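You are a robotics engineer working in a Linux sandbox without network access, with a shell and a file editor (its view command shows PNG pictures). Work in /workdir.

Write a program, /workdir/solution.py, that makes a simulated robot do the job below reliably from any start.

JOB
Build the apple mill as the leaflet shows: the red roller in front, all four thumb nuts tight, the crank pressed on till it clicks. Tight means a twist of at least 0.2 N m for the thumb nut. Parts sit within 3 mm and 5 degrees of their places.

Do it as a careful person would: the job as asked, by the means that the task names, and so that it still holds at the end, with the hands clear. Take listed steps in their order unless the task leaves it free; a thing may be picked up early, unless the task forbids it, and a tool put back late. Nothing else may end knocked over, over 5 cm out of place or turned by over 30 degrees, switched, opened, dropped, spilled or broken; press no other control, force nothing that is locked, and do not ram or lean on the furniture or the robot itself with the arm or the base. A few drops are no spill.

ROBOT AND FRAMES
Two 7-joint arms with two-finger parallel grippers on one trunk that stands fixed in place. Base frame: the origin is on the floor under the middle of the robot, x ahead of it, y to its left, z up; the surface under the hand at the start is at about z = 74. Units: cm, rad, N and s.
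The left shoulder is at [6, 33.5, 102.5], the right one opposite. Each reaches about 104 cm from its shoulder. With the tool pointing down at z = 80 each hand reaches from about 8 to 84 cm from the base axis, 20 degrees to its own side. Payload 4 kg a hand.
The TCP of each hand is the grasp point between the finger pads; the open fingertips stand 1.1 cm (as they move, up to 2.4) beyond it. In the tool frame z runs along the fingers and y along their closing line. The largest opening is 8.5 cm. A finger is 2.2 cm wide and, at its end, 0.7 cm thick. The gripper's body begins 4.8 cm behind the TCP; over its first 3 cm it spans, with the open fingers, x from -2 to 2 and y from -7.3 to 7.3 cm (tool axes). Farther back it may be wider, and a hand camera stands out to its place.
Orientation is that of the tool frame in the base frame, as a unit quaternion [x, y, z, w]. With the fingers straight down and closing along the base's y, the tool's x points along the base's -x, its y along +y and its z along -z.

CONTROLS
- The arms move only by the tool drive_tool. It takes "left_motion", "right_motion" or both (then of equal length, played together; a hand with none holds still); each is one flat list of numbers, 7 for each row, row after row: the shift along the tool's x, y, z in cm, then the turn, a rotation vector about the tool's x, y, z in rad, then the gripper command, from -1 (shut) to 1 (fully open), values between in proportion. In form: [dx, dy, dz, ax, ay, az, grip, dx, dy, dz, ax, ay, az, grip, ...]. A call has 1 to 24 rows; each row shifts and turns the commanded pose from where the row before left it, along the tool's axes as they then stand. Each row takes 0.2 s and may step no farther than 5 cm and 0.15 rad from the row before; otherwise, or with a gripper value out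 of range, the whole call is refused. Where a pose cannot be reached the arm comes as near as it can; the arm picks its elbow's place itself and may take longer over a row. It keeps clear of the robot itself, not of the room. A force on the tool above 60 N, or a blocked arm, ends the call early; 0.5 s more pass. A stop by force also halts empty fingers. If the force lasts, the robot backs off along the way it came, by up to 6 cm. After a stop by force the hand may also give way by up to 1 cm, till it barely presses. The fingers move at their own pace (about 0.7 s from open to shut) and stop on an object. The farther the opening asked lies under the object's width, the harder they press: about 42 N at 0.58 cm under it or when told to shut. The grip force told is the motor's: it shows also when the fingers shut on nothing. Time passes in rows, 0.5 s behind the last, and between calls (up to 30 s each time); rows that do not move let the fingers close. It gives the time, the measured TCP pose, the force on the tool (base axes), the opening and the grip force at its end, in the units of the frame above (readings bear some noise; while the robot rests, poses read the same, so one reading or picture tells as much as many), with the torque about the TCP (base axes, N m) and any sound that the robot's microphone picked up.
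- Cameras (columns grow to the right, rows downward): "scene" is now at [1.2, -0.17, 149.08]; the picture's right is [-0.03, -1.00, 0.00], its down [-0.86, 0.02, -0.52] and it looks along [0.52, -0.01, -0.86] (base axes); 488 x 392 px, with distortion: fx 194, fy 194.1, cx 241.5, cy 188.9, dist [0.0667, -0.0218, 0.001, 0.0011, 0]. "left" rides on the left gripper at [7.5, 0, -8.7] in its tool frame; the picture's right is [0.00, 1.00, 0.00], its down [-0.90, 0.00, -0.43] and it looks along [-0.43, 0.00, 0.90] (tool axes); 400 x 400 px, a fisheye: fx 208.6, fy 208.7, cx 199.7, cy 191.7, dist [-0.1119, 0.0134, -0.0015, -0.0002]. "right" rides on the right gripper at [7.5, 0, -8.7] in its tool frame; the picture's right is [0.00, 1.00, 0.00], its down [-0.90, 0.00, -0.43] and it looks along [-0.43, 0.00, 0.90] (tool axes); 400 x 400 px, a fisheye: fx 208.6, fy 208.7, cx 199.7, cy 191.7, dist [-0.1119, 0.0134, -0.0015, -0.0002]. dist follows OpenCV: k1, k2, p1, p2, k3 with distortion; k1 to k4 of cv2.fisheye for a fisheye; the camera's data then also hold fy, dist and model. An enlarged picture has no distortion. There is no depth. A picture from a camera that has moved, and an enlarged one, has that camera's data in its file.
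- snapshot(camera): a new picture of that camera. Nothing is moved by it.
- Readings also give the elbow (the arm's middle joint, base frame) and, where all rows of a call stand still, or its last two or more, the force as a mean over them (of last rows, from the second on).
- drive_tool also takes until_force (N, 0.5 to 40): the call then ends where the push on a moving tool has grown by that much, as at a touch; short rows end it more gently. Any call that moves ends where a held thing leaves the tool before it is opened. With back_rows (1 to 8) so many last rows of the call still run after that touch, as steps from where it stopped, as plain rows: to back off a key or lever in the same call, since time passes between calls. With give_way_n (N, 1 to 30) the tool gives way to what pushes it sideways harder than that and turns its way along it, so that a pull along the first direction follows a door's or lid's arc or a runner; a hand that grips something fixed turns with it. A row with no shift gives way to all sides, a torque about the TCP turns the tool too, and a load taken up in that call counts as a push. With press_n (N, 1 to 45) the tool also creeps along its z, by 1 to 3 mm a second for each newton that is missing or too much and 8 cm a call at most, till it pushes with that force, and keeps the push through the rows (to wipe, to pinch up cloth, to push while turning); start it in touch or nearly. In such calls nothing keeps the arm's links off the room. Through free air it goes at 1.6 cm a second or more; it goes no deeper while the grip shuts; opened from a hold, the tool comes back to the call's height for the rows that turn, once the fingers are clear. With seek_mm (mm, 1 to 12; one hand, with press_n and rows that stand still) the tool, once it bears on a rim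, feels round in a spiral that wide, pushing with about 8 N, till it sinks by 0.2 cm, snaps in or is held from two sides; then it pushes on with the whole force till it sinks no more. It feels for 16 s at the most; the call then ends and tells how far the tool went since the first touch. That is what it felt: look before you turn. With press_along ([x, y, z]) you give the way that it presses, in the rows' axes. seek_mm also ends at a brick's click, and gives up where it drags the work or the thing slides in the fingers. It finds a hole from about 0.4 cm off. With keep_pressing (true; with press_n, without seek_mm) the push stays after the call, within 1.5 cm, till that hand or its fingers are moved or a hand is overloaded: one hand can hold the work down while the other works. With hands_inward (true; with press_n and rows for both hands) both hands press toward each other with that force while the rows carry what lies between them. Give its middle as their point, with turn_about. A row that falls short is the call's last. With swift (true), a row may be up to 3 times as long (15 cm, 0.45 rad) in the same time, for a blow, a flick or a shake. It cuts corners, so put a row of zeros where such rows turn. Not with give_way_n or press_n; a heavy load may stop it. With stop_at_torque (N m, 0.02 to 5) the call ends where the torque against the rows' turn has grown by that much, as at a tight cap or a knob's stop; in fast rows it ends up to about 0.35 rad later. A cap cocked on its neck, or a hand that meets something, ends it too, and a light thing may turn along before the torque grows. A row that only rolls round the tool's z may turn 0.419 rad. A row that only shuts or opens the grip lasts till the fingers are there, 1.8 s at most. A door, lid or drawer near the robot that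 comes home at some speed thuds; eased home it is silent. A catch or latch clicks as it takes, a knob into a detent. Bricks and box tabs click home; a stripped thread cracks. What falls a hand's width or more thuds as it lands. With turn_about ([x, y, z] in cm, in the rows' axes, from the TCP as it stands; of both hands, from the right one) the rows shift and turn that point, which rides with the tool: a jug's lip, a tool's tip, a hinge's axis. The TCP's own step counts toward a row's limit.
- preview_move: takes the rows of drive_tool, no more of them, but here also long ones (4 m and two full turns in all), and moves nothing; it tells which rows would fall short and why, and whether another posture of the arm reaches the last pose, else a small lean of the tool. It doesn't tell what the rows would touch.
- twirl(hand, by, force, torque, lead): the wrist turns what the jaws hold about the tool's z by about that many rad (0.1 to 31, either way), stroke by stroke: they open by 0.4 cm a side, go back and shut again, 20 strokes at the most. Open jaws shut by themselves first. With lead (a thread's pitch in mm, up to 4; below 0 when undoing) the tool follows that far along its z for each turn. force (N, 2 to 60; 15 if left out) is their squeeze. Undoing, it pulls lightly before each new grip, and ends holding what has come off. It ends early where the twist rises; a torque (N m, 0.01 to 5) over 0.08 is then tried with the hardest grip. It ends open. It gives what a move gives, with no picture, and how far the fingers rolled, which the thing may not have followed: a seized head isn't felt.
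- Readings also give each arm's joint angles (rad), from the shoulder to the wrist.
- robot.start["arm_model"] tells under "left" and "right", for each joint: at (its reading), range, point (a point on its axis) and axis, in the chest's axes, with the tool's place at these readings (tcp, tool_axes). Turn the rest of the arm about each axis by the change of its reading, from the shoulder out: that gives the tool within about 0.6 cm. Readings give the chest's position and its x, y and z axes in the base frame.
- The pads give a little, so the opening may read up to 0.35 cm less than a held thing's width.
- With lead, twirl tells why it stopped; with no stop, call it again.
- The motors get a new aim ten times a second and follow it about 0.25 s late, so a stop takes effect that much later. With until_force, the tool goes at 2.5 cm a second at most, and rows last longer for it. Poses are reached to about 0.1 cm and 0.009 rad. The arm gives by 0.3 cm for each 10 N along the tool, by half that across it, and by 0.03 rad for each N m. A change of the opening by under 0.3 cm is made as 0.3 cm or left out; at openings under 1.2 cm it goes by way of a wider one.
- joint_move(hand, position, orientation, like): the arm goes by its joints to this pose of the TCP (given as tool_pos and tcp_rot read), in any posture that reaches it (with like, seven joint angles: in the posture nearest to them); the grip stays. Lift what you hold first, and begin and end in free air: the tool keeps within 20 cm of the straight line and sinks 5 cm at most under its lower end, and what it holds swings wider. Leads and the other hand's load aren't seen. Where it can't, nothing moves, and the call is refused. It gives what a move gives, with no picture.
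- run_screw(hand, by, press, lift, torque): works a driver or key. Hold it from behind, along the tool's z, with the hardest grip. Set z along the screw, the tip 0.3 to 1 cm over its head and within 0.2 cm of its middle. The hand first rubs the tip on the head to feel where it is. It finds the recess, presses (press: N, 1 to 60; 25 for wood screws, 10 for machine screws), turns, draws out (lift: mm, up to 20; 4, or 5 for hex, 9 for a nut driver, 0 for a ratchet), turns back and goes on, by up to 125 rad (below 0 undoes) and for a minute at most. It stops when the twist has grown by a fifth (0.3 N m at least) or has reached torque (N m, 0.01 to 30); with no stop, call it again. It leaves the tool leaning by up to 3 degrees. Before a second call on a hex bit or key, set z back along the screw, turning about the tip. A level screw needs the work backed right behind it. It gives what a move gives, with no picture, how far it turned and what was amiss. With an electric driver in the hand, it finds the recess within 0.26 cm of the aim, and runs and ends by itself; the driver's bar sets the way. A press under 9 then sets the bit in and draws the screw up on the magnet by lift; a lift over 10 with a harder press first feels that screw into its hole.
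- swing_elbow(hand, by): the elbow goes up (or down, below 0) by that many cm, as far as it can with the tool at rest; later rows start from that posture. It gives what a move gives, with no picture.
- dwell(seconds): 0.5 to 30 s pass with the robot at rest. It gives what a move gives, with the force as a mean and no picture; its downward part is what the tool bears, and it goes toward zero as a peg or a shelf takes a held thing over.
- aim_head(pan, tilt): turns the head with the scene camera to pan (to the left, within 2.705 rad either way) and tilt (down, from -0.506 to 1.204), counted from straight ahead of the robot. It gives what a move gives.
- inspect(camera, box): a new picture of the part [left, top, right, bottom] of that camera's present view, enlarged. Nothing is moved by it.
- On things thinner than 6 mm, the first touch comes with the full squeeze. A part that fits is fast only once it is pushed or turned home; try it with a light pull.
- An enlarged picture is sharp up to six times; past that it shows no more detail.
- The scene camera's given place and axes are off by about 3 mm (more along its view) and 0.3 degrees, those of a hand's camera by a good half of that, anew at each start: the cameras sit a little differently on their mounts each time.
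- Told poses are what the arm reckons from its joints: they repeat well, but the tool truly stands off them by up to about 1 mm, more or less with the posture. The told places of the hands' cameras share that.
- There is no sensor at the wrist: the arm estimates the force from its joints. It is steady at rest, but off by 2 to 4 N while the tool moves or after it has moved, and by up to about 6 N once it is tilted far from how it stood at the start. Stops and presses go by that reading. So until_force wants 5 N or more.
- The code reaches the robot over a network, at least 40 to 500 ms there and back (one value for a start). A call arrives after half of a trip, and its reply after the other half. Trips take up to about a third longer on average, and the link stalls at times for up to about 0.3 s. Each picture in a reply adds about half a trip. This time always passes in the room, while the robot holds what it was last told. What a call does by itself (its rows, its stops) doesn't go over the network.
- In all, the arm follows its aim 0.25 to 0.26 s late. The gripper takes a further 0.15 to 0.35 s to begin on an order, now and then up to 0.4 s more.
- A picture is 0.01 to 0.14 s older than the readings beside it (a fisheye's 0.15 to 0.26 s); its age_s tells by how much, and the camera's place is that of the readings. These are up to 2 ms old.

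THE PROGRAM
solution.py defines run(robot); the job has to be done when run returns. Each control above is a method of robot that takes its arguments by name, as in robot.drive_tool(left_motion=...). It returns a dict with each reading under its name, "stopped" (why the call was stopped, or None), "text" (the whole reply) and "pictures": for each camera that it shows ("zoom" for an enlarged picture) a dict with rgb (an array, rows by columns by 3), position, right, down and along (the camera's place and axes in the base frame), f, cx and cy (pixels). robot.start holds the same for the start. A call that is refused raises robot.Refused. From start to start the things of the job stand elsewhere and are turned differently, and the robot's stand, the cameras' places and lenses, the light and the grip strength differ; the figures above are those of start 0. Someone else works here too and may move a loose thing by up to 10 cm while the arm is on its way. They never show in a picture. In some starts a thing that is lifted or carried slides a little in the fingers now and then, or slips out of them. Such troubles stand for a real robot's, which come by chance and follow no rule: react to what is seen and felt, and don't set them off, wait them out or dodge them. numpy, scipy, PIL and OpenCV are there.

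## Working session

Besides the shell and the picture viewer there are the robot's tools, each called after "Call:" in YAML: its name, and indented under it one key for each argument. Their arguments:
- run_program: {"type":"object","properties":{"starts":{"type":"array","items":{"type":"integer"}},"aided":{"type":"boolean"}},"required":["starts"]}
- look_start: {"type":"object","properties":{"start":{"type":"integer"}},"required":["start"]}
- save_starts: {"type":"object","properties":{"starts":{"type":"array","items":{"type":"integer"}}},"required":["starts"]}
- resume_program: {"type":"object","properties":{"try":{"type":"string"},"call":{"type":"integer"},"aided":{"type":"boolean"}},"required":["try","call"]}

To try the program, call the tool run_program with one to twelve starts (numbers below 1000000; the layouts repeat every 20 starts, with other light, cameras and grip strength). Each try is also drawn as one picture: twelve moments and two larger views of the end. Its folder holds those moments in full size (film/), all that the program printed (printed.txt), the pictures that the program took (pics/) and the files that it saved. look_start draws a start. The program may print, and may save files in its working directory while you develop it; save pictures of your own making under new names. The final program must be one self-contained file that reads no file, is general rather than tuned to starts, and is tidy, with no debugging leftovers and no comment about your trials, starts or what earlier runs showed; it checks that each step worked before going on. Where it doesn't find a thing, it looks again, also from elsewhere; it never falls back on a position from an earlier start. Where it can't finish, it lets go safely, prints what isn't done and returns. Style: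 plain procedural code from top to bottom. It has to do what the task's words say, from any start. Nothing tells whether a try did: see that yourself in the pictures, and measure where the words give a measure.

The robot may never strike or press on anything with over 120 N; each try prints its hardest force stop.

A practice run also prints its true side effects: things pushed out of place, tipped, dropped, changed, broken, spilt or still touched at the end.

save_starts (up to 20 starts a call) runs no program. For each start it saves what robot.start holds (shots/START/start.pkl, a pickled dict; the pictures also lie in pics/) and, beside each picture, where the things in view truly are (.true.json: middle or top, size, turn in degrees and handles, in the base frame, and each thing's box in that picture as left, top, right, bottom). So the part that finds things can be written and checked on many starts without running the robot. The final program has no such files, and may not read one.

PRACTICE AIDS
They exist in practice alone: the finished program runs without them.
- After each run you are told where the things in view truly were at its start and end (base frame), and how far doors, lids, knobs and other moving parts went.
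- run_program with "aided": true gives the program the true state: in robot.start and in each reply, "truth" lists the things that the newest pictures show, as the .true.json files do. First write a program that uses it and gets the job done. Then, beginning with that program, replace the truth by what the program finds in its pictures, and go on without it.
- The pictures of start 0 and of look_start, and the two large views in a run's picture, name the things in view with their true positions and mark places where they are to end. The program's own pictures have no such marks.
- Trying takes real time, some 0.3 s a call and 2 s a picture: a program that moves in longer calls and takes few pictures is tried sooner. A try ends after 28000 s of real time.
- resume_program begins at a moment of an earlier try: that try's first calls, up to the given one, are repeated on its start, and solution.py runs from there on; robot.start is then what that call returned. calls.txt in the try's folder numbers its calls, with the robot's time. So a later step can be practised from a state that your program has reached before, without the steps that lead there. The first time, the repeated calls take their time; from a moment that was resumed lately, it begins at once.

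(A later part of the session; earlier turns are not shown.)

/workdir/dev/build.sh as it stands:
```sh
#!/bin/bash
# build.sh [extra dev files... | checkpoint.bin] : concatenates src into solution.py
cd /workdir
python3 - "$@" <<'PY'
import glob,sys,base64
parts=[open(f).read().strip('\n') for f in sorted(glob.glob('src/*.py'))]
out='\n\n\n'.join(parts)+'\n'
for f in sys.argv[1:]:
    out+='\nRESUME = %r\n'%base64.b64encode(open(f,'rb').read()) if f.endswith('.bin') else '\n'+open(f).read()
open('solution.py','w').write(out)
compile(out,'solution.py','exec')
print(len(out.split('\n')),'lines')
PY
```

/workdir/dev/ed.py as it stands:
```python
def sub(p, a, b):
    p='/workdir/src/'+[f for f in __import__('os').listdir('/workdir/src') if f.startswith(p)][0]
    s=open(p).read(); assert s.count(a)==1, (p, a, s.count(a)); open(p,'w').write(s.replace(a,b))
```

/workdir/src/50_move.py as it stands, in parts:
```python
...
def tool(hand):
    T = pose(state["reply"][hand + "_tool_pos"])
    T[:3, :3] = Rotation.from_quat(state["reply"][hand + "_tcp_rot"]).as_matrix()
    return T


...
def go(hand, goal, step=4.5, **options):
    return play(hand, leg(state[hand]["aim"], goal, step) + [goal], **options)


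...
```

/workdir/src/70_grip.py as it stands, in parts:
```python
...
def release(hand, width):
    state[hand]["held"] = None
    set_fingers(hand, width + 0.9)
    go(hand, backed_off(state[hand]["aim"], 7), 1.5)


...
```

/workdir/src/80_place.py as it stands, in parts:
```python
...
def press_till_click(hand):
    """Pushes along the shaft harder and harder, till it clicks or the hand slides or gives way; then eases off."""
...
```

```bash
cd /workdir && cat src/70_grip* src/80_place*
```

```text
# ---------------------------------------------------------------- picking up

X, Y = np.eye(3)[:2]
PINCHES = {"pan": [((-9.3, 0, 3.3), Y, 2.2)], "hopper": [((0, 0, 8.2), X, 1.6)],
           "block": [((0, 0, 1.3), Y, 1.6), ((0, 0, 1.3), X, 2.4), ((0, 0, 1.3), UP, 2.6)],
           "white roller": [((0, 0, -0.4), X, 4.5)], "red roller": [((0, 0, -0.4), X, 4.5)],
           "bar": [((x, 0, 0.5), way, width) for x in (0, 2.5, -2.5, 5.5, -5.5) for way, width in ((Y, 2.2), (UP, 1.0))],
           "nut": [((0, 0, 1.05), pose(yaw=yaw)[:3, 0], 2.65) for yaw in range(0, 180, 30)] + [((0, 0, 0.84), UP, 1.7)],
           "crank": [((0, -1.3, 0), UP, 2.6), ((0, -2.0, 0), X, 2.6), ((0, -1.2, 0), Y, 2.4),
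                     ((6.9, -3.5, 0), X, 1.9), ((6.9, -3.5, 0), UP, 1.9), ((3.6, -0.4, 0), Y, 0.8)]}


def grip(tip, yaw, pitch, width, cost=0.0, roll=0.0):
    """A way to hold a part: the tool's pose in the part's axes, with the fingertips at tip."""
    T = pose(tip, roll=roll) @ pose(yaw=yaw, pitch=pitch) @ DOWN @ pose(-fingertip(width) * UP)
    return dict(T=T, width=width, cost=cost)


def grips_for(kind):
    """The ways to hold a part that serve to put it in."""
    leans = (0, 15, -15)
    if kind == "pan":
        return [grip((-9.3, 0, 2.6), yaw, sense * lean, 2.2, lean / 100)
                for yaw, sense in ((0, -1), (180, 1)) for lean in (5, 10, 15, 25)]
    if kind == "block":
        return [grip((0, 0, 1.55 + abs(lean) / 60), yaw, lean, width, abs(lean) / 30 + (width > 2))
                for yaw, width in ((0, 1.6), (180, 1.6), (90, 2.4), (270, 2.4)) for lean in leans]
    if kind == "bar":
        return [grip((0, 0, 1.12 + abs(lean) / 55), yaw, lean, 0.8, abs(lean) / 15) for yaw in (90, 270) for lean in leans]
    if kind == "nut":
        return [grip((0, 0, 0.55), yaw, 0, 2.65) for yaw in range(0, 360, 30)]
    if kind == "hopper":
        return [grip((0, 0, 7.6), yaw, lean, 1.6, abs(lean) / 30) for yaw in (90, 270) for lean in leans]
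    if kind == "crank":
        return [grip((0.5, -1.0, 0), yaw, sense * lean, 2.6, abs(lean - 40) / 30, 90)
                for yaw, sense in ((0, -1), (180, 1)) for lean in (30, 40, 50)]
    return [grip((0, 0, -1.0), yaw, lean, 4.5, abs(lean) / 30) for yaw in (90, 270) for lean in leans]


def rough_grips(thing):
    """Ways to take a part however it lies, with the fingers closing level; they only serve to lay it better."""
    T, grips = thing["T"], []
    pinches = [(carry(T, point), T[:3, :3] @ closing, width, 0.0) for point, closing, width in PINCHES[thing["kind"]]]
    if thing["kind"] == "block":
        lines = [pose(yaw=yaw)[:3, 0] for yaw in range(0, 180, 15)]
        pinches += [(middle_of(thing), line, np.ptp(carry(T, SHAPES["block"]["corners"]) @ line), 2.0) for line in lines]
    for point, line, width, cost in pinches:
        heading = np.degrees(np.arctan2(line[1], line[0]))
        for yaw in (heading - 90, heading + 90) if abs(line[2]) < 0.25 else ():
            for lean in (0, 15, -15, 30, -30, 40, -40, 50, -50) if cost == 0 else (0, 15, -15):
                tip = point + 0.6 * pose(yaw=yaw, pitch=lean)[:3, :3] @ -UP
                tip[2] = max(tip[2], state["table"] + 0.25 + 1.1 * abs(np.sin(np.radians(lean))))
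                way = grip(tip, yaw, lean, width, cost + abs(lean) / 60)
                grips.append(dict(way, T=inv(T) @ way["T"]))
    return grips


def backed_off(T, by):
    return T @ pose(-by * UP)


def possible_plans(thing, lying, grips, goals):
    """Each hand, grip, opening and goal that would take a part from the pose lying, within reach and with room.

    A goal is a cost and a pose in the frame's axes."""
    around = obstacles(thing)
    for way in grips:
        pick = lying @ way["T"]
        reach = {hand: max(strain(hand, backed_off(pick, by)) for by in (0, 8)) for hand in SIDE}
        puts = [(cost, goal, mill() @ goal @ way["T"]) for cost, goal in goals]
        puts = [(cost, goal, put) for cost, goal, put in puts if put[2, 2] < -0.45]
        if min(reach.values()) >= 1 or pick[2, 2] > -0.45 or not puts:
            continue
        rooms = [(min(hand_clearance(backed_off(pick, by), gap, around, 1.0) for gap in (way["width"], wide) for by in (0, 3, 7))
                  + 0.1 * (wide - way["width"]), wide) for wide in way["width"] + np.array([2.4, 1.6, 1.0])]
        room, wide = max(rooms)
        for goal_cost, goal, put in puts if room > 0.4 else []:
            room_there = min(hand_clearance(put, gap, around, 0.6) for gap in (way["width"], way["width"] + 0.9))
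            for hand in SIDE:
                effort = max(reach[hand], strain(hand, put), strain(hand, backed_off(put, 6)))
                if effort < 1 and room_there > 0.05:
                    cost = way["cost"] + goal_cost + 4 * effort ** 2 - 2 * room - 2 * room_there
                    cost += 0.13 * apart(pick, put)[1] + 0.5 * (hand != state["busy"]) - 0.01 * SIDE[hand] * (pick + put)[1, 3]
                    cost += 3 * sum(by == hand and np.less(apart(T, pick), (1.5, 0.2)).all() for by, T in state["failed"])
                    yield dict(way, hand=hand, wide=wide, goal=goal, cost=cost)


def best_plan(thing, grips, goals):
    return min(possible_plans(thing, thing["T"], grips, goals), key=lambda plan: plan["cost"], default=None)


def twins(kind, T):
    """The poses that look the same as this one."""
    period = SHAPES[kind]["period"] or 90
    return [T @ pose(yaw=turn) for turn in range(0, 360, period)]


def nearest_twin(kind, T, like):
    if SHAPES[kind]["period"] == 0:
        return T @ pose(yaw=yaw_of(inv(T) @ like))
    return min(twins(kind, T), key=lambda twin: apart(twin, like)[1])


def free_spots(thing):
    """A few places on the table, in the frame's axes, with room for a part and a hand; best where both hands reach."""
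    taken = np.vstack([carry(inv(mill()) @ T, shape["skin"]) for shape, T in obstacles(thing)])
    near, radius, spots = carry(inv(mill()), thing["T"][:3, 3]), min(SHAPES[thing["kind"]]["radius"], 8.0), []
    for x in np.arange(-20 + radius, 24, 2.0):
        for y in np.arange(-54 + radius, 55 - radius, 2.0):
            room = (norm(taken[:, :2] - (x, y), axis=1) - np.minimum(taken[:, 2], 9.0)).min() - radius
            efforts = [strain(hand, mill() @ pose((x, y, 3)) @ DOWN @ pose(yaw=90 * SIDE[hand])) for hand in SIDE]
            worth = min(room, 4.0) - 0.04 * norm(near[:2] - (x, y)) - 5 * min(efforts) - 2 * min(max(efforts), 1)
            spots += [(worth, np.array([x, y, 0]))] if room > 1 else []
    chosen = []
    for _, spot in sorted(spots, key=lambda item: -item[0]):
        if len(chosen) < 4 and all(norm(spot - other) > 9 for other in chosen):
            chosen.append(spot)
    return chosen


def resting_goals(thing, spot):
    """The ways to lay a part on a spot clear of all else, the handier ones at less cost."""
    shape, around = SHAPES[thing["kind"]], obstacles(thing)
    goals = [(3.0 * rank, twin) for rank, rest in enumerate(shape["rests"][:3])
             for yaw in range(0, 360, 45) for twin in twins(thing["kind"], pose(spot + 0.15 * UP, yaw) @ rest)[:2]]
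    return [(cost, T) for cost, T in goals if all(gap_between(shape, mill() @ T, other, at, 1.0) >= 1.0 for other, at in around)]


def plan_for(thing, goals):
    """A plan to take a part to its place; or else to lay it so that this can be done; or else just to turn it."""
    grips = grips_for(thing["kind"])
    plan = best_plan(thing, grips, goals)
    if plan:
        return dict(plan, aside=False)
    wishes = (lambda T: any(possible_plans(thing, T, grips, goals)), lambda T: apart(T, thing["T"])[1] > 1.2)
    for wish, spot in product(wishes, free_spots(thing)):
        plan = best_plan(thing, rough_grips(thing), [(cost, T) for cost, T in resting_goals(thing, spot) if wish(mill() @ T)])
        if plan:
            return dict(plan, aside=True)
    return None


def forget(thing):
    state["loose"] = [other for other in state["loose"] if other is not thing]


def look_again(hand, thing):
    """Measures a part anew from close by; tells whether it is there."""
    kind, others = thing["kind"], obstacles(thing)
    shape, was = SHAPES[kind], thing["T"]
    view = hand_view(hand, round_about(kind, was, 2.2))
    view["table"] = state[hand]["table"]
    ground = np.r_[was[:2, 3], mill(hand)[2, 3]]
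    if thing.get("perched"):
        found = []
        for turn in (0, 180) if kind == "red roller" else (0,):
            T, _ = align(shape, was @ pose(yaw=turn), view, (-1, 0, 1), 12, others)
            T, score, _ = fit(shape, onto_level(T, view, was[2, 3]), [view], (0.3, 0.3, 0.03, 0.003, 0.003, 0.02), others)
            found.append((score - 0.1, T))
    else:
        found = detect(kind, view, ground, (2.0, 2.0), others, guesses=[shifted(was, (ground[2] - state["table"]) * UP)])
    score, T = best_of([(score, T) for score, T in found if is_new(dict(kind=kind, T=T), thing)])
    note("look", kind, np.array([f[0] for f in found[:4]]), None if T is None else six(nearest_twin(kind, T, was) @ inv(was) @ pose(was[:3, 3])) - np.r_[was[:3, 3], 0, 0, 0])
    show(view, [(shape, was if T is None else T)], "look " + kind)
    if score > 0.35:
        thing["T"] = nearest_twin(kind, T, was)
    return score > 0.35


def pick_up(thing, goals):
    """Goes to a part, looks, grips and lifts it."""
    kind = thing["kind"]
    for _ in range(3):
        plan = plan_for(thing, goals)
        if plan is None:
            state["lost"] = thing
            raise Mishap("there is no way to grip the " + kind)
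        hand, was = plan["hand"], thing["T"]
        arm, state["attempt"] = state[hand], (hand, was @ plan["T"])
        note("plan", kind, hand, "aside" if plan["aside"] else "", six(plan["T"]), plan["wide"], round(plan["cost"], 1))
        take_over(hand)
        above = backed_off(was @ plan["T"], 8)
        arm["gap"] = OPEN if hand_clearance(above, OPEN, obstacles()) > 1.4 else plan["wide"]
        travel(hand, above)
        if not look_again(hand, thing):
            state["lost"] = thing
            raise Mishap("the " + kind + " is not where it was")
        distance, angle = apart(was, thing["T"])
        if distance < 0.8 and angle < 0.15:
            break
    else:
        raise Mishap("the looks at the " + kind + " do not agree")
    pick = thing["T"] @ plan["T"]
    arm["gap"] = plan["wide"]
    settle(hand, backed_off(pick, 7.0), 0.12)
    if go(hand, pick, 0.5, until_force=8.0)["stopped"] or apart(pick, tool(hand))[0] > 0.4:
        raise Mishap("the fingers did not get down to the " + kind)
    set_fingers(hand, 0.0)
    note("gripped", opening(hand), plan["width"], six(inv(pick) @ tool(hand)))
    if abs(opening(hand) - plan["width"]) > (0.4 * plan["width"] if plan["aside"] else 0.3):
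        set_fingers(hand, plan["wide"])
        raise Mishap("the fingers did not close on the " + kind + " as meant")
    taken = inv(tool(hand)) @ thing["T"]
    taken[1, 3] = inv(plan["T"])[1, 3]
    lay = shifted(inv(mill(hand)) @ thing["T"], 0.15 * UP)
    arm["held"] = dict(plan, kind=kind, T=taken, taken=taken, lay=lay, perched=thing.get("perched"), failures=0)
    forget(thing)
    go(hand, shifted(pick, 4.0 * UP), 1.0)
    if not plan["aside"] and fit_held(arm["held"], hand_view(hand, round_about(kind, tool(hand) @ taken, 1.0)))[1] < 0.3:
        go(hand, pick, 0.3, until_force=6.0)
        release(hand, plan["width"])
        state["lost"] = thing
        raise Mishap("the " + kind + " does not lie in the fingers as meant")


def release(hand, width):
    state[hand]["held"] = None
    set_fingers(hand, width + 0.9)
    go(hand, backed_off(state[hand]["aim"], 7), 1.5)


def set_aside(hand, goal):
    """Lays the held part on the table at a pose in the frame's axes."""
    held = state[hand]["held"]
    put = mill(hand) @ goal @ inv(held["T"])
    travel(hand, shifted(put, 2.0 * UP))
    go(hand, shifted(put, -0.8 * UP), 0.25, until_force=6.0)
    release(hand, held["width"])
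    perched = held["perched"] and goal is held["lay"]
    state["loose"].append(dict(kind=held["kind"], T=shifted(mill() @ goal, -0.15 * UP), perched=perched))
# ---------------------------------------------------------------- putting in

HOVER = {"block": 1.8, "white roller": 1.8, "red roller": 1.8, "bar": 2.5, "nut": 1.6, "hopper": 1.8}


def fit_held(held, view):
    """The held part's pose in a picture, where it was taken or else where it has slid to; and how well it fits."""
    shape, at = SHAPES[held["kind"]], view["tool"]
    reaches = (14, 8, 5, 3, 2, 2)
    slack = (0.15, 0.02, 0.03, 0.001, 0.002, 0.001) if held["kind"] == "pan" else (0.15, 0.05, 0.03, 0.01, 0.03, 0.02)
    part, edges, _ = fit(shape, at @ held["T"], [view], slack, obstacles(), reaches, at, at @ held["taken"])
    starts = [shifted(at @ held["T"], -sunk * UP) for sunk in (0, 0.4, 0.8)]
    slid, more, _ = max((fit(shape, T, [view], (0.5, 0.05, 0.5, 0.02, 0.2, 0.05), obstacles(), reaches, at) for T in starts),
                        key=lambda found: found[1])
    note("   wide", round(edges, 2), round(more, 2), six(inv(at) @ slid @ inv(held["taken"])))
    if more > edges + (0.06 if held["failures"] or edges < 0.45 else 0.16):
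        held["taken"] = inv(at) @ slid
        return slid, more
    return part, edges


def see_frame(hand, view, kind, part):
    """Renews the frame's pose from the picture that shows a part, so that the two can be compared exactly."""
    frame = SHAPES["frame"]
    others = [(shape, at) for shape, at in obstacles() if shape is not frame] + [(SHAPES[kind], part)]
    state[hand]["seen"] = fit(frame, mill(hand), [view], (0.08, 0.08, 0.03, 0.001, 0.001, 0.002), others, axes=pose(part[:3, 3]))[0]
    note("   frame", carry(state[hand]["seen"] @ inv(mill(hand)), part[:3, 3]) - part[:3, 3])


def see_held(hand, place):
    """One picture of the held part and the frame renews the poses of both."""
    held, goal = state[hand]["held"], mill(hand) @ place
    view = hand_view(hand, np.vstack([round_about(held["kind"], tool(hand) @ held["T"], 0.5), cube(goal[:3, 3], (4.5, 4.5, 1))]))
    part, edges = fit_held(held, view)
    held["T"] = inv(view["tool"]) @ part
    see_frame(hand, view, held["kind"], part)
    note("held", round(edges, 2), six(held["T"] @ inv(held["taken"])), true_of(held["kind"], part))
    show(view, [(SHAPES[held["kind"]], part), (SHAPES["frame"], state[hand]["seen"])], "held " + held["kind"])
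    if edges < 0.35:
        raise Mishap("the " + held["kind"] + " does not lie in the fingers as it was taken")


def tool_for(hand, place):
    """The tool's pose that has the held part at this pose in the frame's axes."""
    return state[hand]["seen"] @ place @ inv(state[hand]["held"]["T"])


def part_at(hand):
    """The held part's pose in the frame's axes."""
    return inv(state[hand]["seen"]) @ tool(hand) @ state[hand]["held"]["T"]


def line_up(hand, place):
    """Brings the held part to a pose in free air, by pictures."""
    state[hand]["seen"] = mill(hand)
    travel(hand, tool_for(hand, place))
    for _ in range(3):
        see_held(hand, place)
        distance, angle = apart(part_at(hand), place)
        note("off", six(inv(place) @ part_at(hand)))
        settle(hand, tool_for(hand, place))
        if distance < 0.2 and angle < 0.025:
            break


def short_of(hand, place, way):
    return (place - part_at(hand))[:3, 3] @ way


def press(hand, way, newtons, rows=2, **options):
    """Pushes along a direction of the frame's axes; gives the reply's text."""
    along = [float(v) for v in tool(hand)[:3, :3].T @ mill(hand)[:3, :3] @ way]
    return play(hand, [state[hand]["aim"]] * rows, press_n=newtons, press_along=along, **options)["text"]


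def feel_in(hand, place, way, enough):
    """Moves the held part along a direction to within enough of its place, feeling for the way in if it meets a rim."""
    go(hand, tool_for(hand, shifted(place, 0.5 * way)), 0.2, until_force=7.0)
    note("down", six(inv(place) @ part_at(hand)), force(hand))
    if short_of(hand, place, way) > enough:
        caught = "held from two sides" in press(hand, way, 10.0, seek_mm=3.0)
        note("seek", six(inv(place) @ part_at(hand)), force(hand))
        if short_of(hand, place, way) > enough + 0.3 * caught:
            raise Mishap("the " + state[hand]["held"]["kind"] + " did not go in")


def look_at_place(hand, kind, place, starts, slack):
    """Fits a part that was let go, if need be also from farther back; gives its pose in the frame's axes."""
    shape, here = SHAPES[kind], state[hand]["aim"]
    for back in (0, 8):
        if back:
            go(hand, backed_off(here, back))
        view = hand_view(hand, round_about(kind, mill(hand) @ place, 3.0))
        if back:
            go(hand, here, 2.0)
        found = [fit(shape, mill(hand) @ T, [view], slack, obstacles(), (14, 8, 5, 3, 2, 2)) for T in starts]
        part, edges, _ = found[int(np.argmax([edges + 0.08 * (i == 0) for i, (_, edges, _) in enumerate(found)]))]
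        see_frame(hand, view, kind, part)
        note("placed", kind, np.array([f[1] for f in found]), (inv(state[hand]["seen"]) @ part - place)[:3, 3], six(inv(state[hand]["seen"] @ place) @ part)[3:], true_of(kind, part))
        show(view, [(shape, part)] + obstacles(), "placed " + kind)
        if edges > 0.42:
            return inv(state[hand]["seen"]) @ part
    state["lost"] = dict(kind=kind, T=mill() @ place)
    raise Mishap("the " + kind + " is not to be seen in its place")


def let_go_and_check(hand, kind, place):
    """Looks whether a part has dropped into its seat; the pan and the rollers have play sideways, so that counts too."""
    release(hand, state[hand]["held"]["width"])
    if hand_clearance(state[hand]["aim"], OPEN, obstacles() + [(SHAPES[kind], mill() @ place)]) > 1.0:
        set_fingers(hand, OPEN)
    seen = look_at_place(hand, kind, place, [shifted(place, rise * UP) for rise in (0, 0.5, 1.0, 1.5)], (0.1, 0.1, 0.2, 0.03, 0.03, 0.03))
    sideways = 0.2 if kind in ("pan", "white roller", "red roller") else 0.45
    if np.any(np.abs(seen - place)[:3, 3] > (0.4, sideways, 0.42)) or apart(place, seen)[1] > 0.06:
        state["loose"].append(dict(kind=kind, T=mill() @ seen, perched=True))
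        raise Mishap("the " + kind + " does not sit in its place")


def slide_in_pan(hand, place):
    """Lowers the pan between the walls and slides it back to its stop."""
    line_up(hand, shifted(place, (-1.5, 0, 11.5)))
    go(hand, tool_for(hand, shifted(place, (-1.5, 0, 0.35))), 1.0, until_force=8.0)
    if short_of(hand, place, -UP) > 1.0:
        raise Mishap("the pan met something between the walls")
    go(hand, tool_for(hand, shifted(place, (1.2, 0, max(short_of(hand, place, -UP) - 0.1, 0.25)))), 0.3, until_force=8.0)
    note("slid", six(inv(place) @ part_at(hand)), force(hand))
    if short_of(hand, place, X) > 0.5:
        raise Mishap("the pan did not reach its stop")
    go(hand, shifted(state[hand]["aim"], -1.2 * UP), 0.15, until_force=6.0)
    let_go_and_check(hand, "pan", place)


def lower_in(hand, kind, place):
    line_up(hand, shifted(place, HOVER[kind] * UP))
    feel_in(hand, place, -UP, 0.25)
    let_go_and_check(hand, kind, place)


def start_thread(hand):
    """Turns the nut by half a turn under a light push; a light pull then tells whether the thread has caught."""
    aim = state[hand]["aim"]
    play(hand, leg(aim, aim @ pose(yaw=179), turn_step=0.2), press_n=8.0)
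    height = tool(hand)[2, 3]
    press(hand, UP, 10.0)
    note("pulled", round(tool(hand)[2, 3] - height, 2), joints(hand))
    if tool(hand)[2, 3] > height + 0.25:
        raise Mishap("the nut's thread did not catch")
    press(hand, -UP, 2.0)


def turn_nut(hand, by, torque):
    """Twirls the nut between the fingers; gives the reply's text."""
    reply = command("twirl", hand=hand, by=by, force=20.0, torque=torque, lead=float(np.sign(by)))
    state[hand].update(aim=tool(hand), gap=opening(hand), held=None)
    return reply["text"]


def unscrew(hand, held):
    """Takes a nut that will not go down off its stud again, to be laid down and taken anew."""
    for _ in range(4):
        if "still held" in turn_nut(hand, -31.0, 1.0):
            state[hand].update(gap=0.0, held=dict(held, failures=2))
            raise Mishap("the nut did not come tight")
    raise Impasse("a nut is stuck on its stud")


def screw_on(hand, place):
    """Sets the nut on its stud and turns it till it sits on the bar and is tight."""
    arm, held, rise, jams = state[hand], state[hand]["held"], 0.6, 0
    place = min(twins("nut", place), key=lambda T: abs(posture(hand, mill() @ T @ inv(held["T"]))[1][6] + 1.6 * SIDE[hand]))
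    line_up(hand, shifted(place, HOVER["nut"] * UP))
    feel_in(hand, place, -UP, 0.8)
    start_thread(hand)
    for _ in range(9):
        stopped = "rose to the torque" in turn_nut(hand, 31.0, 0.35)
        starts = [shifted(place, guess * UP) for guess in (max(rise - 0.2, 0), 0, 0.5)]
        rise = look_at_place(hand, "nut", place, starts, (0.06, 0.06, 0.4, 0.02, 0.02, 0.001))[2, 3] - place[2, 3]
        over = carry(arm["seen"], place[:3, 3] + (rise + 0.6 + fingertip(2.65)) * UP)
        settle(hand, pose(over, yaw_of(tool(hand) @ DOWN)) @ DOWN, 0.1)
        if stopped and rise < 0.38 and "rose to the torque" in turn_nut(hand, 1.5, 0.5):
            return go(hand, backed_off(arm["aim"], 7), 1.5)
        jams += stopped
        if jams > 2:
            break
    unscrew(hand, held)


def press_till_click(hand):
    """Pushes along the shaft harder and harder, till it clicks or the hand slides or gives way; then eases off."""
    start = tool(hand)
    for newtons in (16.0, 24.0, 32.0, 39.0, 45.0, 45.0):
        if not state["clicked"] and np.less(apart(start, tool(hand)), (0.8, 0.05)).all():
            press(hand, Y, newtons, 5)
            note("press", newtons, six(inv(mill(hand)) @ tool(hand)), force(hand))
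    press(hand, Y, 2.0)


def push_crank_home(hand, place):
    """Pushes on the end of the crank's hub with shut fingers, which cannot slide past it."""
    touch = mill(hand) @ pose(place[:3, 3], pitch=90) @ grip((0.78, -3.2, 0), 0, -45, 0.0, roll=90)["T"]
    before = shifted(touch, -2.0 * mill()[:3, 1])
    state[hand]["gap"] = 0.0
    travel(hand, backed_off(before, 6))
    for _ in range(3):
        settle(hand, before, 0.15)
        if not go(hand, shifted(touch, 1.0 * mill()[:3, 1]), 0.3, until_force=8.0)["stopped"]:
            state["lost"] = dict(kind="crank", T=mill() @ place)
            raise Mishap("the crank is no longer on its shaft")
        press_till_click(hand)
        go(hand, before, 1.0)
        if state["clicked"]:
            return
    raise Impasse("the crank did not click")


def press_on_crank(hand, place):
    """Slides the crank onto the shaft and presses till it clicks."""
    line_up(hand, shifted(place, -2.2 * Y))
    state["clicked"] = False
    feel_in(hand, place, Y, 0.35)
    state[hand]["held"] = None
    press_till_click(hand)
    release(hand, 3.3)
    if not state["clicked"]:
        push_crank_home(hand, place)


def hang_crank(hand, at):
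    """Takes the crank by its handle, so that it hangs straight down, and draws its roller back to the middle."""
    place, arm = pose(at, pitch=90), state[hand]
    handle = mill(hand) @ place @ grip((7.4, -3.0, 0), 0, -45, 1.9, roll=90)["T"]
    arm["gap"] = 7.0
    travel(hand, backed_off(handle, 9))
    for attempt in range(6):
        command("dwell", seconds=3.0)
        starts = [place @ pose(pitch=swing) for swing in (0, 4, -4, 8, -8, 12, -12, 18, -18)]
        seen = look_at_place(hand, "crank", place, starts, (0.04, 0.4, 0.04, 0.01, 0.1, 0.01))
        off = seen[1, 3] - at[1]
        if abs(off) < 0.09 + 0.02 * attempt and apart(place, seen)[1] < 0.04 + 0.07 * attempt:
            return
        go(hand, shifted(handle, off * Y), 0.5, until_force=8.0)
        set_fingers(hand, 1.5)
        go(hand, handle, 0.1, until_force=10.0)
        set_fingers(hand, 7.0)
        go(hand, backed_off(handle, 9), 1.5)
    raise Impasse("the crank would not stay in the middle of its play")


def put_in(hand, at):
    held = state[hand]["held"]
    kind, place = held["kind"], held["goal"]
    if kind == "pan":
        slide_in_pan(hand, place)
    elif kind == "nut":
        screw_on(hand, place)
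    elif kind == "crank":
        press_on_crank(hand, place)
        hang_crank(hand, at)
        place = pose(at, pitch=90)
    else:
        lower_in(hand, kind, place)
    state["built"].append(dict(kind=kind, T=mill(hand) @ place))
```

```bash
cd /workdir && cat src/50_move* src/60_look*
```

```text
# ---------------------------------------------------------------- moving the arms

SIDE = {"left": 1, "right": -1}
OPEN = 8.5
TABLE = 74.0
UPPER_ARM, FOREARM, WRIST = 42.1, 31.4, 31.0
DOWN = np.diag([-1.0, 1.0, -1.0, 1.0])
state = {}


class Mishap(Exception):
    """A step did not work and may be tried again; the message tells what was seen or felt."""


class Impasse(Exception):
    """The job cannot go on."""


def begin(robot):
    state.clear()
    state.update(robot=robot, reply=robot.start, fixed=[], loose=[], built=[], mill=None, table=TABLE, busy=None,
                 lost=None, attempt=None, failed=[], clicked=False)
    for hand in SIDE:
        lens = view_of(robot.start["pictures"][hand])
        shoulder = np.add(robot.start["chest position"], robot.start["arm_model"][hand]["point"][1])
        state[hand] = dict(aim=tool(hand), gap=OPEN, held=None, mill=None, lens=lens, correction=pose(),
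                           mount=inv(tool(hand)) @ lens["T"], shoulder=shoulder)


def command(name, **arguments):
    reply = getattr(state["robot"], name)(**arguments)
    if "t" in reply:
        state["reply"] = reply
        state["clicked"] |= "snap" in reply["text"] or "click" in reply["text"]
    return reply


def tool(hand):
    T = pose(state["reply"][hand + "_tool_pos"])
    T[:3, :3] = Rotation.from_quat(state["reply"][hand + "_tcp_rot"]).as_matrix()
    return T


def opening(hand):
    return state["reply"][hand + "_finger_gap"]


def force(hand):
    return np.array(state["reply"][hand + "_ft_force"])


def apart(a, b):
    """The distance and the angle between two poses."""
    move = as_move(inv(a) @ b)
    return norm(move[:3]), norm(move[3:])


def leg(start, goal, step=4.5, turn_step=0.14, turns=0):
    """Poses along a straight line: the tool's z swings the short way while it twists, with extra full turns."""
    axis = np.cross(start[:3, 2], goal[:3, 2])
    swing = unit(axis) * np.arctan2(norm(axis), start[:3, 2] @ goal[:3, 2])
    left_over = start[:3, :3].T @ Rotation.from_rotvec(-swing).as_matrix() @ goal[:3, :3]
    twist = np.arctan2(left_over[1, 0], left_over[0, 0]) + 2 * np.pi * turns
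    n = int(max(norm(goal[:3, 3] - start[:3, 3]) / step, np.hypot(norm(swing), twist) / turn_step)) + 1
    poses = []
    for s in np.arange(1, n + 1) / n:
        T = pose(start[:3, 3] + s * (goal[:3, 3] - start[:3, 3]))
        T[:3, :3] = Rotation.from_rotvec(s * swing).as_matrix() @ start[:3, :3] @ Rotation.from_rotvec(s * twist * UP).as_matrix()
        poses.append(T)
    return poses


def play(hand, poses, **options):
    """Drives through the poses; gives the last reply."""
    arm = state[hand]
    for first in range(0, len(poses), 24):
        rows = []
        for T in poses[first:first + 24]:
            rows += [float(v) for v in as_move(inv(arm["aim"]) @ T)] + [float(np.clip(2 * arm["gap"] / OPEN - 1, -1, 1))]
            arm["aim"] = T
        reply = command("drive_tool", **{hand + "_motion": rows}, **options)
        distance, angle = apart(arm["aim"], tool(hand))
        if "on the row's line" in reply["text"]:
            arm["aim"] = shifted(arm["aim"], (tool(hand) - arm["aim"])[:3, 3])
        elif reply["stopped"] or "press_n" in options or distance > 0.15 or angle > 0.01:
            arm["aim"] = tool(hand)
        check_hold(hand)
        if reply["stopped"] or distance > 2.0 or angle > 0.1:
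            break
    return reply


def check_hold(hand):
    """Notes where to look first for a held part if the fingers have lost it."""
    held = state[hand]["held"]
    if held and ("left the tool" in str(state["reply"]["stopped"]) or opening(hand) < held["width"] / 2):
        state[hand]["held"] = None
        if held["perched"]:
            state["loose"].append(dict(kind=held["kind"], T=shifted(mill() @ held["lay"], -0.15 * UP), perched=True))
        else:
            state["lost"] = dict(kind=held["kind"], T=tool(hand) @ held["T"])
        raise Mishap("the " + held["kind"] + " slipped out of the fingers")


def go(hand, goal, step=4.5, **options):
    return play(hand, leg(state[hand]["aim"], goal, step) + [goal], **options)


def settle(hand, goal, within=0.07):
    """Goes to a pose nearby and corrects by the readings."""
    for _ in range(3):
        go(hand, goal, 2.0)
        distance, angle = apart(goal, tool(hand))
        if distance < within and angle < 0.008:
            return
        state[hand]["aim"] = tool(hand)
    if distance > 0.4 or angle > 0.04:
        raise Mishap("the arm fell short")


def set_fingers(hand, gap):
    state[hand]["gap"] = gap
    play(hand, [state[hand]["aim"]])


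def joints(hand):
    return np.array(state["reply"][hand + "_joint angles"])


def posture(hand, T):
    """For a pose of the tool, with the elbow straight up: the wrist's distance from the shoulder and the joint angles."""
    x, y, z = T[:3, 3] - WRIST * T[:3, 2] - state[hand]["shoulder"]
    distance, heading, side = norm((x, y, z)), np.arctan2(y, x), SIDE[hand]
    flex = np.arccos(np.clip((distance ** 2 - UPPER_ARM ** 2 - FOREARM ** 2) / (2 * UPPER_ARM * FOREARM), -1, 1))
    lean = np.arctan2(np.hypot(x, y), z) - np.arctan2(FOREARM * np.sin(flex), UPPER_ARM + FOREARM * np.cos(flex))
    R = Rotation.from_euler("ZY", [heading, lean + flex]).as_matrix().T @ T[:3, :3]
    wrist = [side * np.arctan2(R[1, 2], R[0, 2]), np.arccos(np.clip(R[2, 2], -1, 1)), side * np.arctan2(-R[2, 1], R[2, 0])]
    return distance, np.array([-side * heading, lean, 0, flex] + wrist)


def strain(hand, T):
    """0 for an easy pose, 1 or more for one that is out of reach."""
    distance, angles = posture(hand, T)
    return max((28.0 - distance) / 3.0, (distance - 66.0) / 6.0, (angles[5] - 1.7) / 0.3, (0.5 - angles[5]) / 0.3,
               (abs(angles[4]) - 1.7) / 0.8, (abs(angles[6]) - 2.6) / 0.8, 0.0)


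def obstacles(without=None):
    things = state["fixed"] + state["built"] + state["loose"]
    return [(SHAPES[thing["kind"]], thing["T"]) for thing in things if thing is not without]


def clearance(shape, T, things, limit):
    least = min(limit, carry(T, shape["corners"])[:, 2].min() - state["table"] + 0.25)
    for other, at in things:
        least = gap_between(shape, T, other, at, least)
    return least


def hand_clearance(T, gap, things, limit=1.5):
    return clearance(gripper_shape(round(gap, 1)), T, things, limit)


def room_at(hand, T, things, limit):
    """The clearance of the hand and of what it holds."""
    held = state[hand]["held"]
    least = hand_clearance(T, max(opening(hand), state[hand]["gap"]), things, limit)
    return clearance(SHAPES[held["kind"]], T @ held["T"], things, least) if held else least


def passable(hand, poses, things, room):
    return all(strain(hand, T) < 1.08 and room_at(hand, T, things, 2.0) > room for T in poses)


def column(hand, T, things, room):
    """The poses straight above this one, as far up as the way is free."""
    poses = [T]
    while poses[-1][2, 3] < 112 and passable(hand, leg(poses[-1], shifted(poses[-1], 3 * UP), 1.6), things, room):
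        poses.append(shifted(poses[-1], 3 * UP))
    return poses


def twist_for(hand, a, b):
    """The extra full turns, 0 or one either way, that keep the last joint within its range from one pose to another."""
    angles = [[joints(hand)[6]] + [posture(hand, T)[1][6] for T in leg(a, b, 9, 0.5, turns)] for turns in (0, 1, -1)]
    return (0, 1, -1)[int(np.argmin([np.abs(np.unwrap(way)[1:]).max() for way in angles] + np.array([0, 0.3, 0.3])))]


def route(hand, goal):
    """The shortest clear way to a pose in stretches: some up and across, the last one down; none if there is no way."""
    start, things = state[hand]["aim"], obstacles()
    least = min(2.0, room_at(hand, start, things, 2.0), room_at(hand, goal, things, 2.0)) - 0.3
    columns = [column(hand, T, things, least) for T in (start, goal)]
    for room in (1.7, least):
        tops = product(*[[T for T in poses if room_at(hand, T, things, 2.0) > room] for poses in columns])
        for a, b in sorted(tops, key=lambda top: top[0][2, 3] + top[1][2, 3] + apart(*top)[0]):
            turns = twist_for(hand, a, b)
            if all(passable(hand, leg(a, b, step, step / 14, turns), things, room) for step in (9, 2)):
                across = np.array(leg(start, a) + [a] + leg(a, b, turns=turns))
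                return [list(part) for part in np.array_split(across, len(across) // 14 + 1)] + [leg(b, goal)]
    return []


def move_joints(hand, T, like):
    """Goes to a pose by the joints; tells whether the robot agreed to."""
    try:
        command("joint_move", hand=hand, position=T[:3, 3].tolist(), like=[float(angle) for angle in like],
                orientation=Rotation.from_matrix(T[:3, :3]).as_quat().tolist())
    except state["robot"].Refused:
        return False
    state[hand]["aim"] = T if apart(T, tool(hand))[0] < 0.15 else tool(hand)
    check_hold(hand)
    return True


def unwind(hand):
    """Moves of the tool wind up the shoulder bit by bit; this unwinds it in small steps with the tool at rest."""
    for _ in range(8):
        T, now = state[hand]["aim"], joints(hand)
        change = posture(hand, T)[1] - now
        if abs(now[2]) < 0.3 or np.abs(change[4:]).max() > 1.5 or abs(now[6] + change[6]) > 2.95 or room_at(hand, T, obstacles(), 2.0) < 1.2:
            return
        if not move_joints(hand, T, now + change * min(1.0, 0.45 / abs(now[2]))) or abs(joints(hand)[2] - now[2]) < 0.05:
            return


def parking(hand):
    return pose((25, 62 * SIDE[hand], 112), 140 * SIDE[hand]) @ DOWN


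def untangle(hand):
    """Lifts the hand and takes the arm by its joints to the posture in which it parks."""
    go(hand, column(hand, state[hand]["aim"], obstacles(), -1.0)[-1])
    if tool(hand)[2, 3] > 104:
        move_joints(hand, parking(hand), posture(hand, parking(hand))[1])


def travel(hand, goal):
    """Takes the hand to a pose through free air."""
    for attempt in range(3):
        way = route(hand, goal)
        for poses in way:
            if play(hand, poses + poses[-1:])["stopped"]:
                raise Mishap("the arm was stopped on its way")
            arrived = apart(poses[-1], tool(hand))[0] < 1.5 and apart(poses[-1], tool(hand))[1] < 0.05
            if poses is not way[-1]:
                unwind(hand)
            if not arrived:
                break
        if way and arrived:
            distance, angle = apart(goal, tool(hand))
            return settle(hand, goal, 0.15) if distance > 0.15 or angle > 0.01 else None
        if not way or attempt > 0:
            untangle(hand)
    raise Mishap("the arm found no way")


def park(hand):
    if apart(parking(hand), tool(hand))[0] > 2:
        travel(hand, parking(hand))


def take_over(hand):
    """Makes room for this hand by parking the other."""
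    for other in SIDE:
        if other != hand:
            park(other)
    state["busy"] = hand
# ---------------------------------------------------------------- looking

WANTED = {"hopper": 1, "pan": 1, "red roller": 1, "white roller": 1, "crank": 1, "bar": 2, "block": 4, "nut": 4}


def mill(hand=None):
    """The frame's pose, as this hand reckons it."""
    known = state[hand]["mill"] if hand else None
    return state["mill"] if known is None else known


def box_round(view, points):
    """A box of the picture's shape that takes in the points as far as the picture goes."""
    pixels = project(view, points)
    size = np.array(view["rgb"].shape[1::-1], float)
    low, high = np.clip(pixels.min(axis=0), 0, size), np.clip(pixels.max(axis=0), 0, size)
    half = size / 2 * np.clip(((high - low) / size).max(), 1 / 6, 0.66)
    middle = np.clip((low + high) / 2, half, size - half)
    return [int(v) for v in np.r_[middle - half, middle + half]]


def cube(middle, half):
    return middle + np.asarray(half) * (np.indices((2, 2, 2)).reshape(3, -1).T * 2 - 1)


def round_about(kind, T, margin):
    """Points that enclose a part with a margin to its sides."""
    return (carry(T, SHAPES[kind]["corners"])[:, None] + cube(0, (margin, margin, 0))).reshape(-1, 3)


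def hand_view(hand, points):
    """An enlarged picture of these points from the hand's camera, with the tool's pose at that time."""
    arm = state[hand]
    play(hand, [arm["aim"]])
    box = box_round(dict(arm["lens"], T=tool(hand) @ arm["mount"]), points)
    view = view_of(command("inspect", camera=hand, box=box)["pictures"]["zoom"])
    view["tool"] = view["T"] @ inv(arm["mount"])
    view["T"] = view["T"] @ arm["correction"]
    view["blockers"] = [(gripper_shape(round(max(opening(hand), 0.0), 1))["sight"], view["tool"])]
    return view


def looking_at(hand, point, distance, yaw, lean=0.0):
    """The tool pose that puts a point in the middle of the hand camera's picture."""
    T = pose(yaw=yaw, pitch=-lean) @ DOWN
    return shifted(T, point - carry(T @ state[hand]["mount"], distance * UP))


def scene_view(points):
    box = box_round(state["scene"], points)
    view = view_of(command("inspect", camera="scene", box=box)["pictures"]["zoom"])
    view["T"] = shifted(view["T"], state["scene shift"])
    return view


def best_of(found):
    return max(found, key=lambda item: item[0], default=(0.0, None))


def find_frame():
    """The frame's pose from the head camera."""
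    shape = SHAPES["frame"]
    for pan, tilt in ((0.0, 1.0), (0.25, 0.85), (-0.25, 0.85)):
        command("aim_head", pan=pan, tilt=tilt)
        wide = state["scene"] = view_of(command("snapshot", camera="scene")["pictures"]["scene"])
        state["scene shift"] = np.zeros(3)
        middle = np.array([50.0, 0.0, state["table"]])
        wide["table"] = table_colour(wide, middle)
        for rough in silhouette_peaks(shape, pose(), wide, colour_mask(wide, "green"), middle, (25, 35), 0.1)[:3]:
            view = scene_view(cube(rough[:3, 3] + 6 * UP, (16, 16, 7)))
            T, _ = align(shape, rough, view, np.arange(0, 360, 4) - yaw_of(rough), 36)
            T = onto_level(T, view, state["table"])
            T, edges, _ = fit(shape, T, [view], (2, 2, 0.3, 1e-3, 1e-3, 0.1))
            if edges > 0.55:
                return T
    raise Mishap("the frame is not in sight")


def find_leaflet():
    """The leaflet stands behind the work; it is only wanted as something to keep clear of."""
    shape, wide = SHAPES["leaflet"], state["scene"]
    known = covered(wide, obstacles())
    mask = colour_mask(wide, "grey")
    found = []
    for x in np.arange(8, 32, 3.0):
        for y in np.arange(-40, 41, 3.0):
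            T = mill() @ pose((x, y, 0))
            foot = [project(wide, carry(T, rectangle(*span, 0))) for span in ((0, 9, -21, 21), (-3, 9, -26, 26))]
            inside, whole = [paint(np.zeros_like(mask), [p]) * (1 - known) for p in foot]
            found.append(((mask * inside).sum() / (inside.sum() + 1) - (mask * (whole - inside)).sum() / (whole.sum() - inside.sum() + 1), T))
    rough = best_of(found)[1]
    view = scene_view(carry(rough, cube((9, 0, 12), (14, 27, 14))))
    found = []
    for back in np.arange(-4, 9, 1.5):
        T, _ = align(shape, rough @ pose((back, 0, 0)), view, np.arange(-16, 17, 2), 30, obstacles())
        T, edges, _ = fit(shape, onto_level(T, view, rough[2, 3]), [view], (2, 2, 0.1, 1e-3, 1e-3, 0.1), obstacles())
        found.append((edges, T))
    return best_of(found)[1]


def calibrate(hand):
    """Looks at the frame from several sides to learn how the camera sits and where this arm reckons the frame."""
    arm, shape, sights = state[hand], SHAPES["frame"], []
    others = [(s, T) for s, T in obstacles() if s is not shape]
    for yaw, distance, lean in ((20, 40, 0), (90, 25, -10), (180, 34, -15), (270, 25, -10), (200, 22, -20)):
        try:
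            travel(hand, looking_at(hand, carry(mill(), (0, 0, 9)), distance, SIDE[hand] * yaw, lean))
        except Mishap:
            continue
        view = hand_view(hand, round_about("frame", mill(), 1.0))
        rough = [align(shape, shifted(mill(), rise * UP), view, (-1, 0, 1), 21, others) for rise in np.arange(-1.5, 1.6, 0.5)]
        T, edges, _ = fit(shape, max(rough, key=lambda found: found[1])[0], [view], (1, 1, 1, 0.03, 0.03, 0.03), others)
        note("cal", hand, round(edges, 2), six(T))
        if edges > 0.5:
            arm.setdefault("table", table_colour(view, mill()[:3, 3]))
            sights.append((view["T"], inv(view["T"]) @ T @ pose(9 * UP)))

    def errors(x):
        frame = level @ small_move(x[6:]) @ pose(9 * UP)
        misfit = [as_move(inv(frame) @ camera @ small_move(x[:6]) @ seen) / np.repeat([0.03, 0.003], 3) for camera, seen in sights]
        return np.concatenate(misfit + [x / np.array([0.2] * 3 + [0.003] * 3 + [2, 2, 0.12, 5e-4, 5e-4, 0.05])])

    if len(sights) < 2:
        raise Mishap("the " + hand + " hand's camera did not show the frame")
    level = pose(np.r_[mill()[:2, 3], TABLE], yaw_of(mill()))
    x = least_squares(errors, np.zeros(12)).x
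    arm["correction"], arm["mill"] = small_move(x[:6]), level @ small_move(x[6:])
    note("correction", hand, six(arm["correction"]), six(arm["mill"]))
    adopt_frame(arm["mill"])


def adopt_frame(T):
    """Takes a better pose of the frame, and shifts all that was seen together with it."""
    if not state["built"]:
        by = T[:3, 3] - state["mill"][:3, 3]
        state["scene shift"] = state["scene shift"] + by
        for thing in state["fixed"] + state["loose"]:
            thing["T"] = T if thing["kind"] == "frame" else shifted(thing["T"], by)
    state["mill"], state["table"] = T, T[2, 3]


def middle_of(thing):
    corners = SHAPES[thing["kind"]]["corners"]
    return carry(thing["T"], (corners.min(axis=0) + corners.max(axis=0)) / 2)


def missing(kind):
    return WANTED[kind] - sum(thing["kind"] == kind for thing in state["built"] + state["loose"])


def is_new(thing, instead_of=None):
    """Whether a find lies on the table and is none of the parts that are known already."""
    x, y, _ = carry(inv(mill()), thing["T"][:3, 3])
    known = [other for other in state["loose"] if other is not instead_of]
    return -26 < x < 38 and abs(y) < 60 and all(norm(middle_of(thing) - middle_of(other)) > 2 for other in known)


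def note_parts(views):
    """Adds the parts that these pictures show and that are not yet known; upright ones are the likelier."""
    for kind in WANTED:
        if missing(kind) > 0:
            found = [item for view in views for item in detect(kind, view, view["middle"], view["half"], obstacles())]
            for score, T in sorted(found, key=lambda item: -item[0] - 0.15 * (kind != "crank" and item[1][2, 2] > 0.9)):
                if score > 0.4 and missing(kind) > 0 and is_new(dict(kind=kind, T=T)):
                    state["loose"].append(dict(kind=kind, T=T))
                    note("found", kind, round(score, 2), six(T))


def find_rack(views):
    """The rack, by the red roller that lies in it, and the rollers in their slots."""
    red = best_of([item for view in views
                   for item in detect("red roller", view, view["middle"], view["half"], obstacles(), [pose(3.1 * UP)])])
    if red[0] < 0.4:
        return
    view = scene_view(cube(red[1][:3, 3], (13, 13, 3)))
    found = []
    for slot in (-3.9, 3.9):
        T = pose(red[1][:3, 3] - 3.1 * UP, yaw_of(red[1])) @ pose((-slot, 0, 0))
        rollers = [(SHAPES["red roller"], red[1]), (SHAPES["white roller"], T @ pose((-slot, 0, 3.1)))]
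        T, edges, _ = fit(SHAPES["rack"], T, [view], (0.5, 0.5, 0.01, 1e-3, 1e-3, 0.05), obstacles() + rollers)
        found.append((edges, (T, slot)))
    T, slot = best_of(found)[1]
    state["fixed"].append(dict(kind="rack", T=T))
    state["loose"] += [dict(kind="red roller", T=red[1], perched=True),
                       dict(kind="white roller", T=T @ pose((-slot, 0, 3.1)), perched=True)]


def survey():
    """With both arms aside, looks over the whole table with the head camera."""
    for hand in SIDE:
        park(hand)
    views = []
    for x in (-11, 19):
        for y in (-40, 0, 40):
            middle = carry(mill(), (x, y, 0))
            view = scene_view(cube(middle + 3 * UP, (19, 25, 3)))
            views.append(dict(view, middle=middle, half=(20, 26), table=table_colour(view, mill()[:3, 3])))
    if not any(thing["kind"] == "rack" for thing in state["fixed"]):
        find_rack(views)
    note_parts(views)


def look_over(spot):
    """Looks straight down on a spot of the table with the hand that gets there best, and notes what lies there."""
    options = []
    for hand in SIDE:
        for yaw in range(0, 360, 45):
            T = looking_at(hand, spot, 38, yaw, -20)
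            cost = 3 * strain(hand, T) + 0.2 * apart(T, tool(hand))[1] + 0.5 * (hand != state["busy"])
            if strain(hand, T) < 1 and hand_clearance(T, OPEN, obstacles(), 2.0) >= 2.0:
                options.append((-cost, (hand, T)))
    if options:
        hand, T = best_of(options)[1]
        take_over(hand)
        state[hand]["gap"] = OPEN
        travel(hand, T)
        view = hand_view(hand, cube(spot, (18, 18, 0)))
        show(view, obstacles(), "over")
        note_parts([dict(view, middle=spot, half=(18, 18), table=table_colour(view, spot))])


def search(kind, near):
    """Looks for a kind of part until none is missing: near a point, with the head, then all over with the hands."""
    near = np.r_[near[:2], state["table"]]
    spots = [carry(mill(), (x, y, 0)) for x in (-12, 16) for y in (-48, -24, 0, 24, 48)]
    look_over(near)
    if missing(kind) > 0:
        survey()
    for spot in sorted(spots, key=lambda spot: norm(spot - near)):
        if missing(kind) > 0:
            look_over(spot)
```

```bash
cd /workdir && cat dev/ed.py dev/sum.sh && python3 - <<'PY'
import sys; sys.path.insert(0,'dev')
from ed import sub
sub('80','''def press_till_click(hand):
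    """Pushes along the shaft harder and harder, till it clicks or the hand slides or gives way; then eases off."""
    start = tool(hand)
    for newtons in (16.0, 24.0, 32.0, 39.0, 45.0, 45.0):''','''def press_till_click(hand, pushes):
    """Pushes along the shaft harder and harder, till it clicks or the hand slides or gives way; then eases off."""
    start = tool(hand)
    for newtons in pushes:''')
sub('80','''        press_till_click(hand)
        go(hand, before, 1.0)''','''        press_till_click(hand, (24.0, 32.0, 39.0, 45.0, 45.0))
        go(hand, before, 1.0)''')
sub('80','''    press_till_click(hand)
    release(hand, 3.3)''','''    press_till_click(hand, (16.0, 24.0, 29.0, 33.0))
    release(hand, 3.3)''')
PY
dev/build.sh dev/hooks.py
```

```text
def sub(p, a, b):
    p='/workdir/src/'+[f for f in __import__('os').listdir('/workdir/src') if f.startswith(p)][0]
    s=open(p).read(); assert s.count(a)==1, (p, a, s.count(a)); open(p,'w').write(s.replace(a,b))
#!/bin/bash
# sum.sh run... : the telling lines of tries
for r in "$@"; do r=$(basename $r); echo "== $r $(tail -1 /workdir/runs/$r/log.txt | cut -c1-60) $(tail -2 /workdir/runs/$r/printed.txt | tr '\n' ' ' | cut -c1-200)"; grep -E "${P:-MISHAP|GAVE|aside|left the tool|\{.+\}|heard}" /workdir/runs/$r/log.txt | cut -c1-${W:-130} | head -${N:-14}; done
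1802 lines
```

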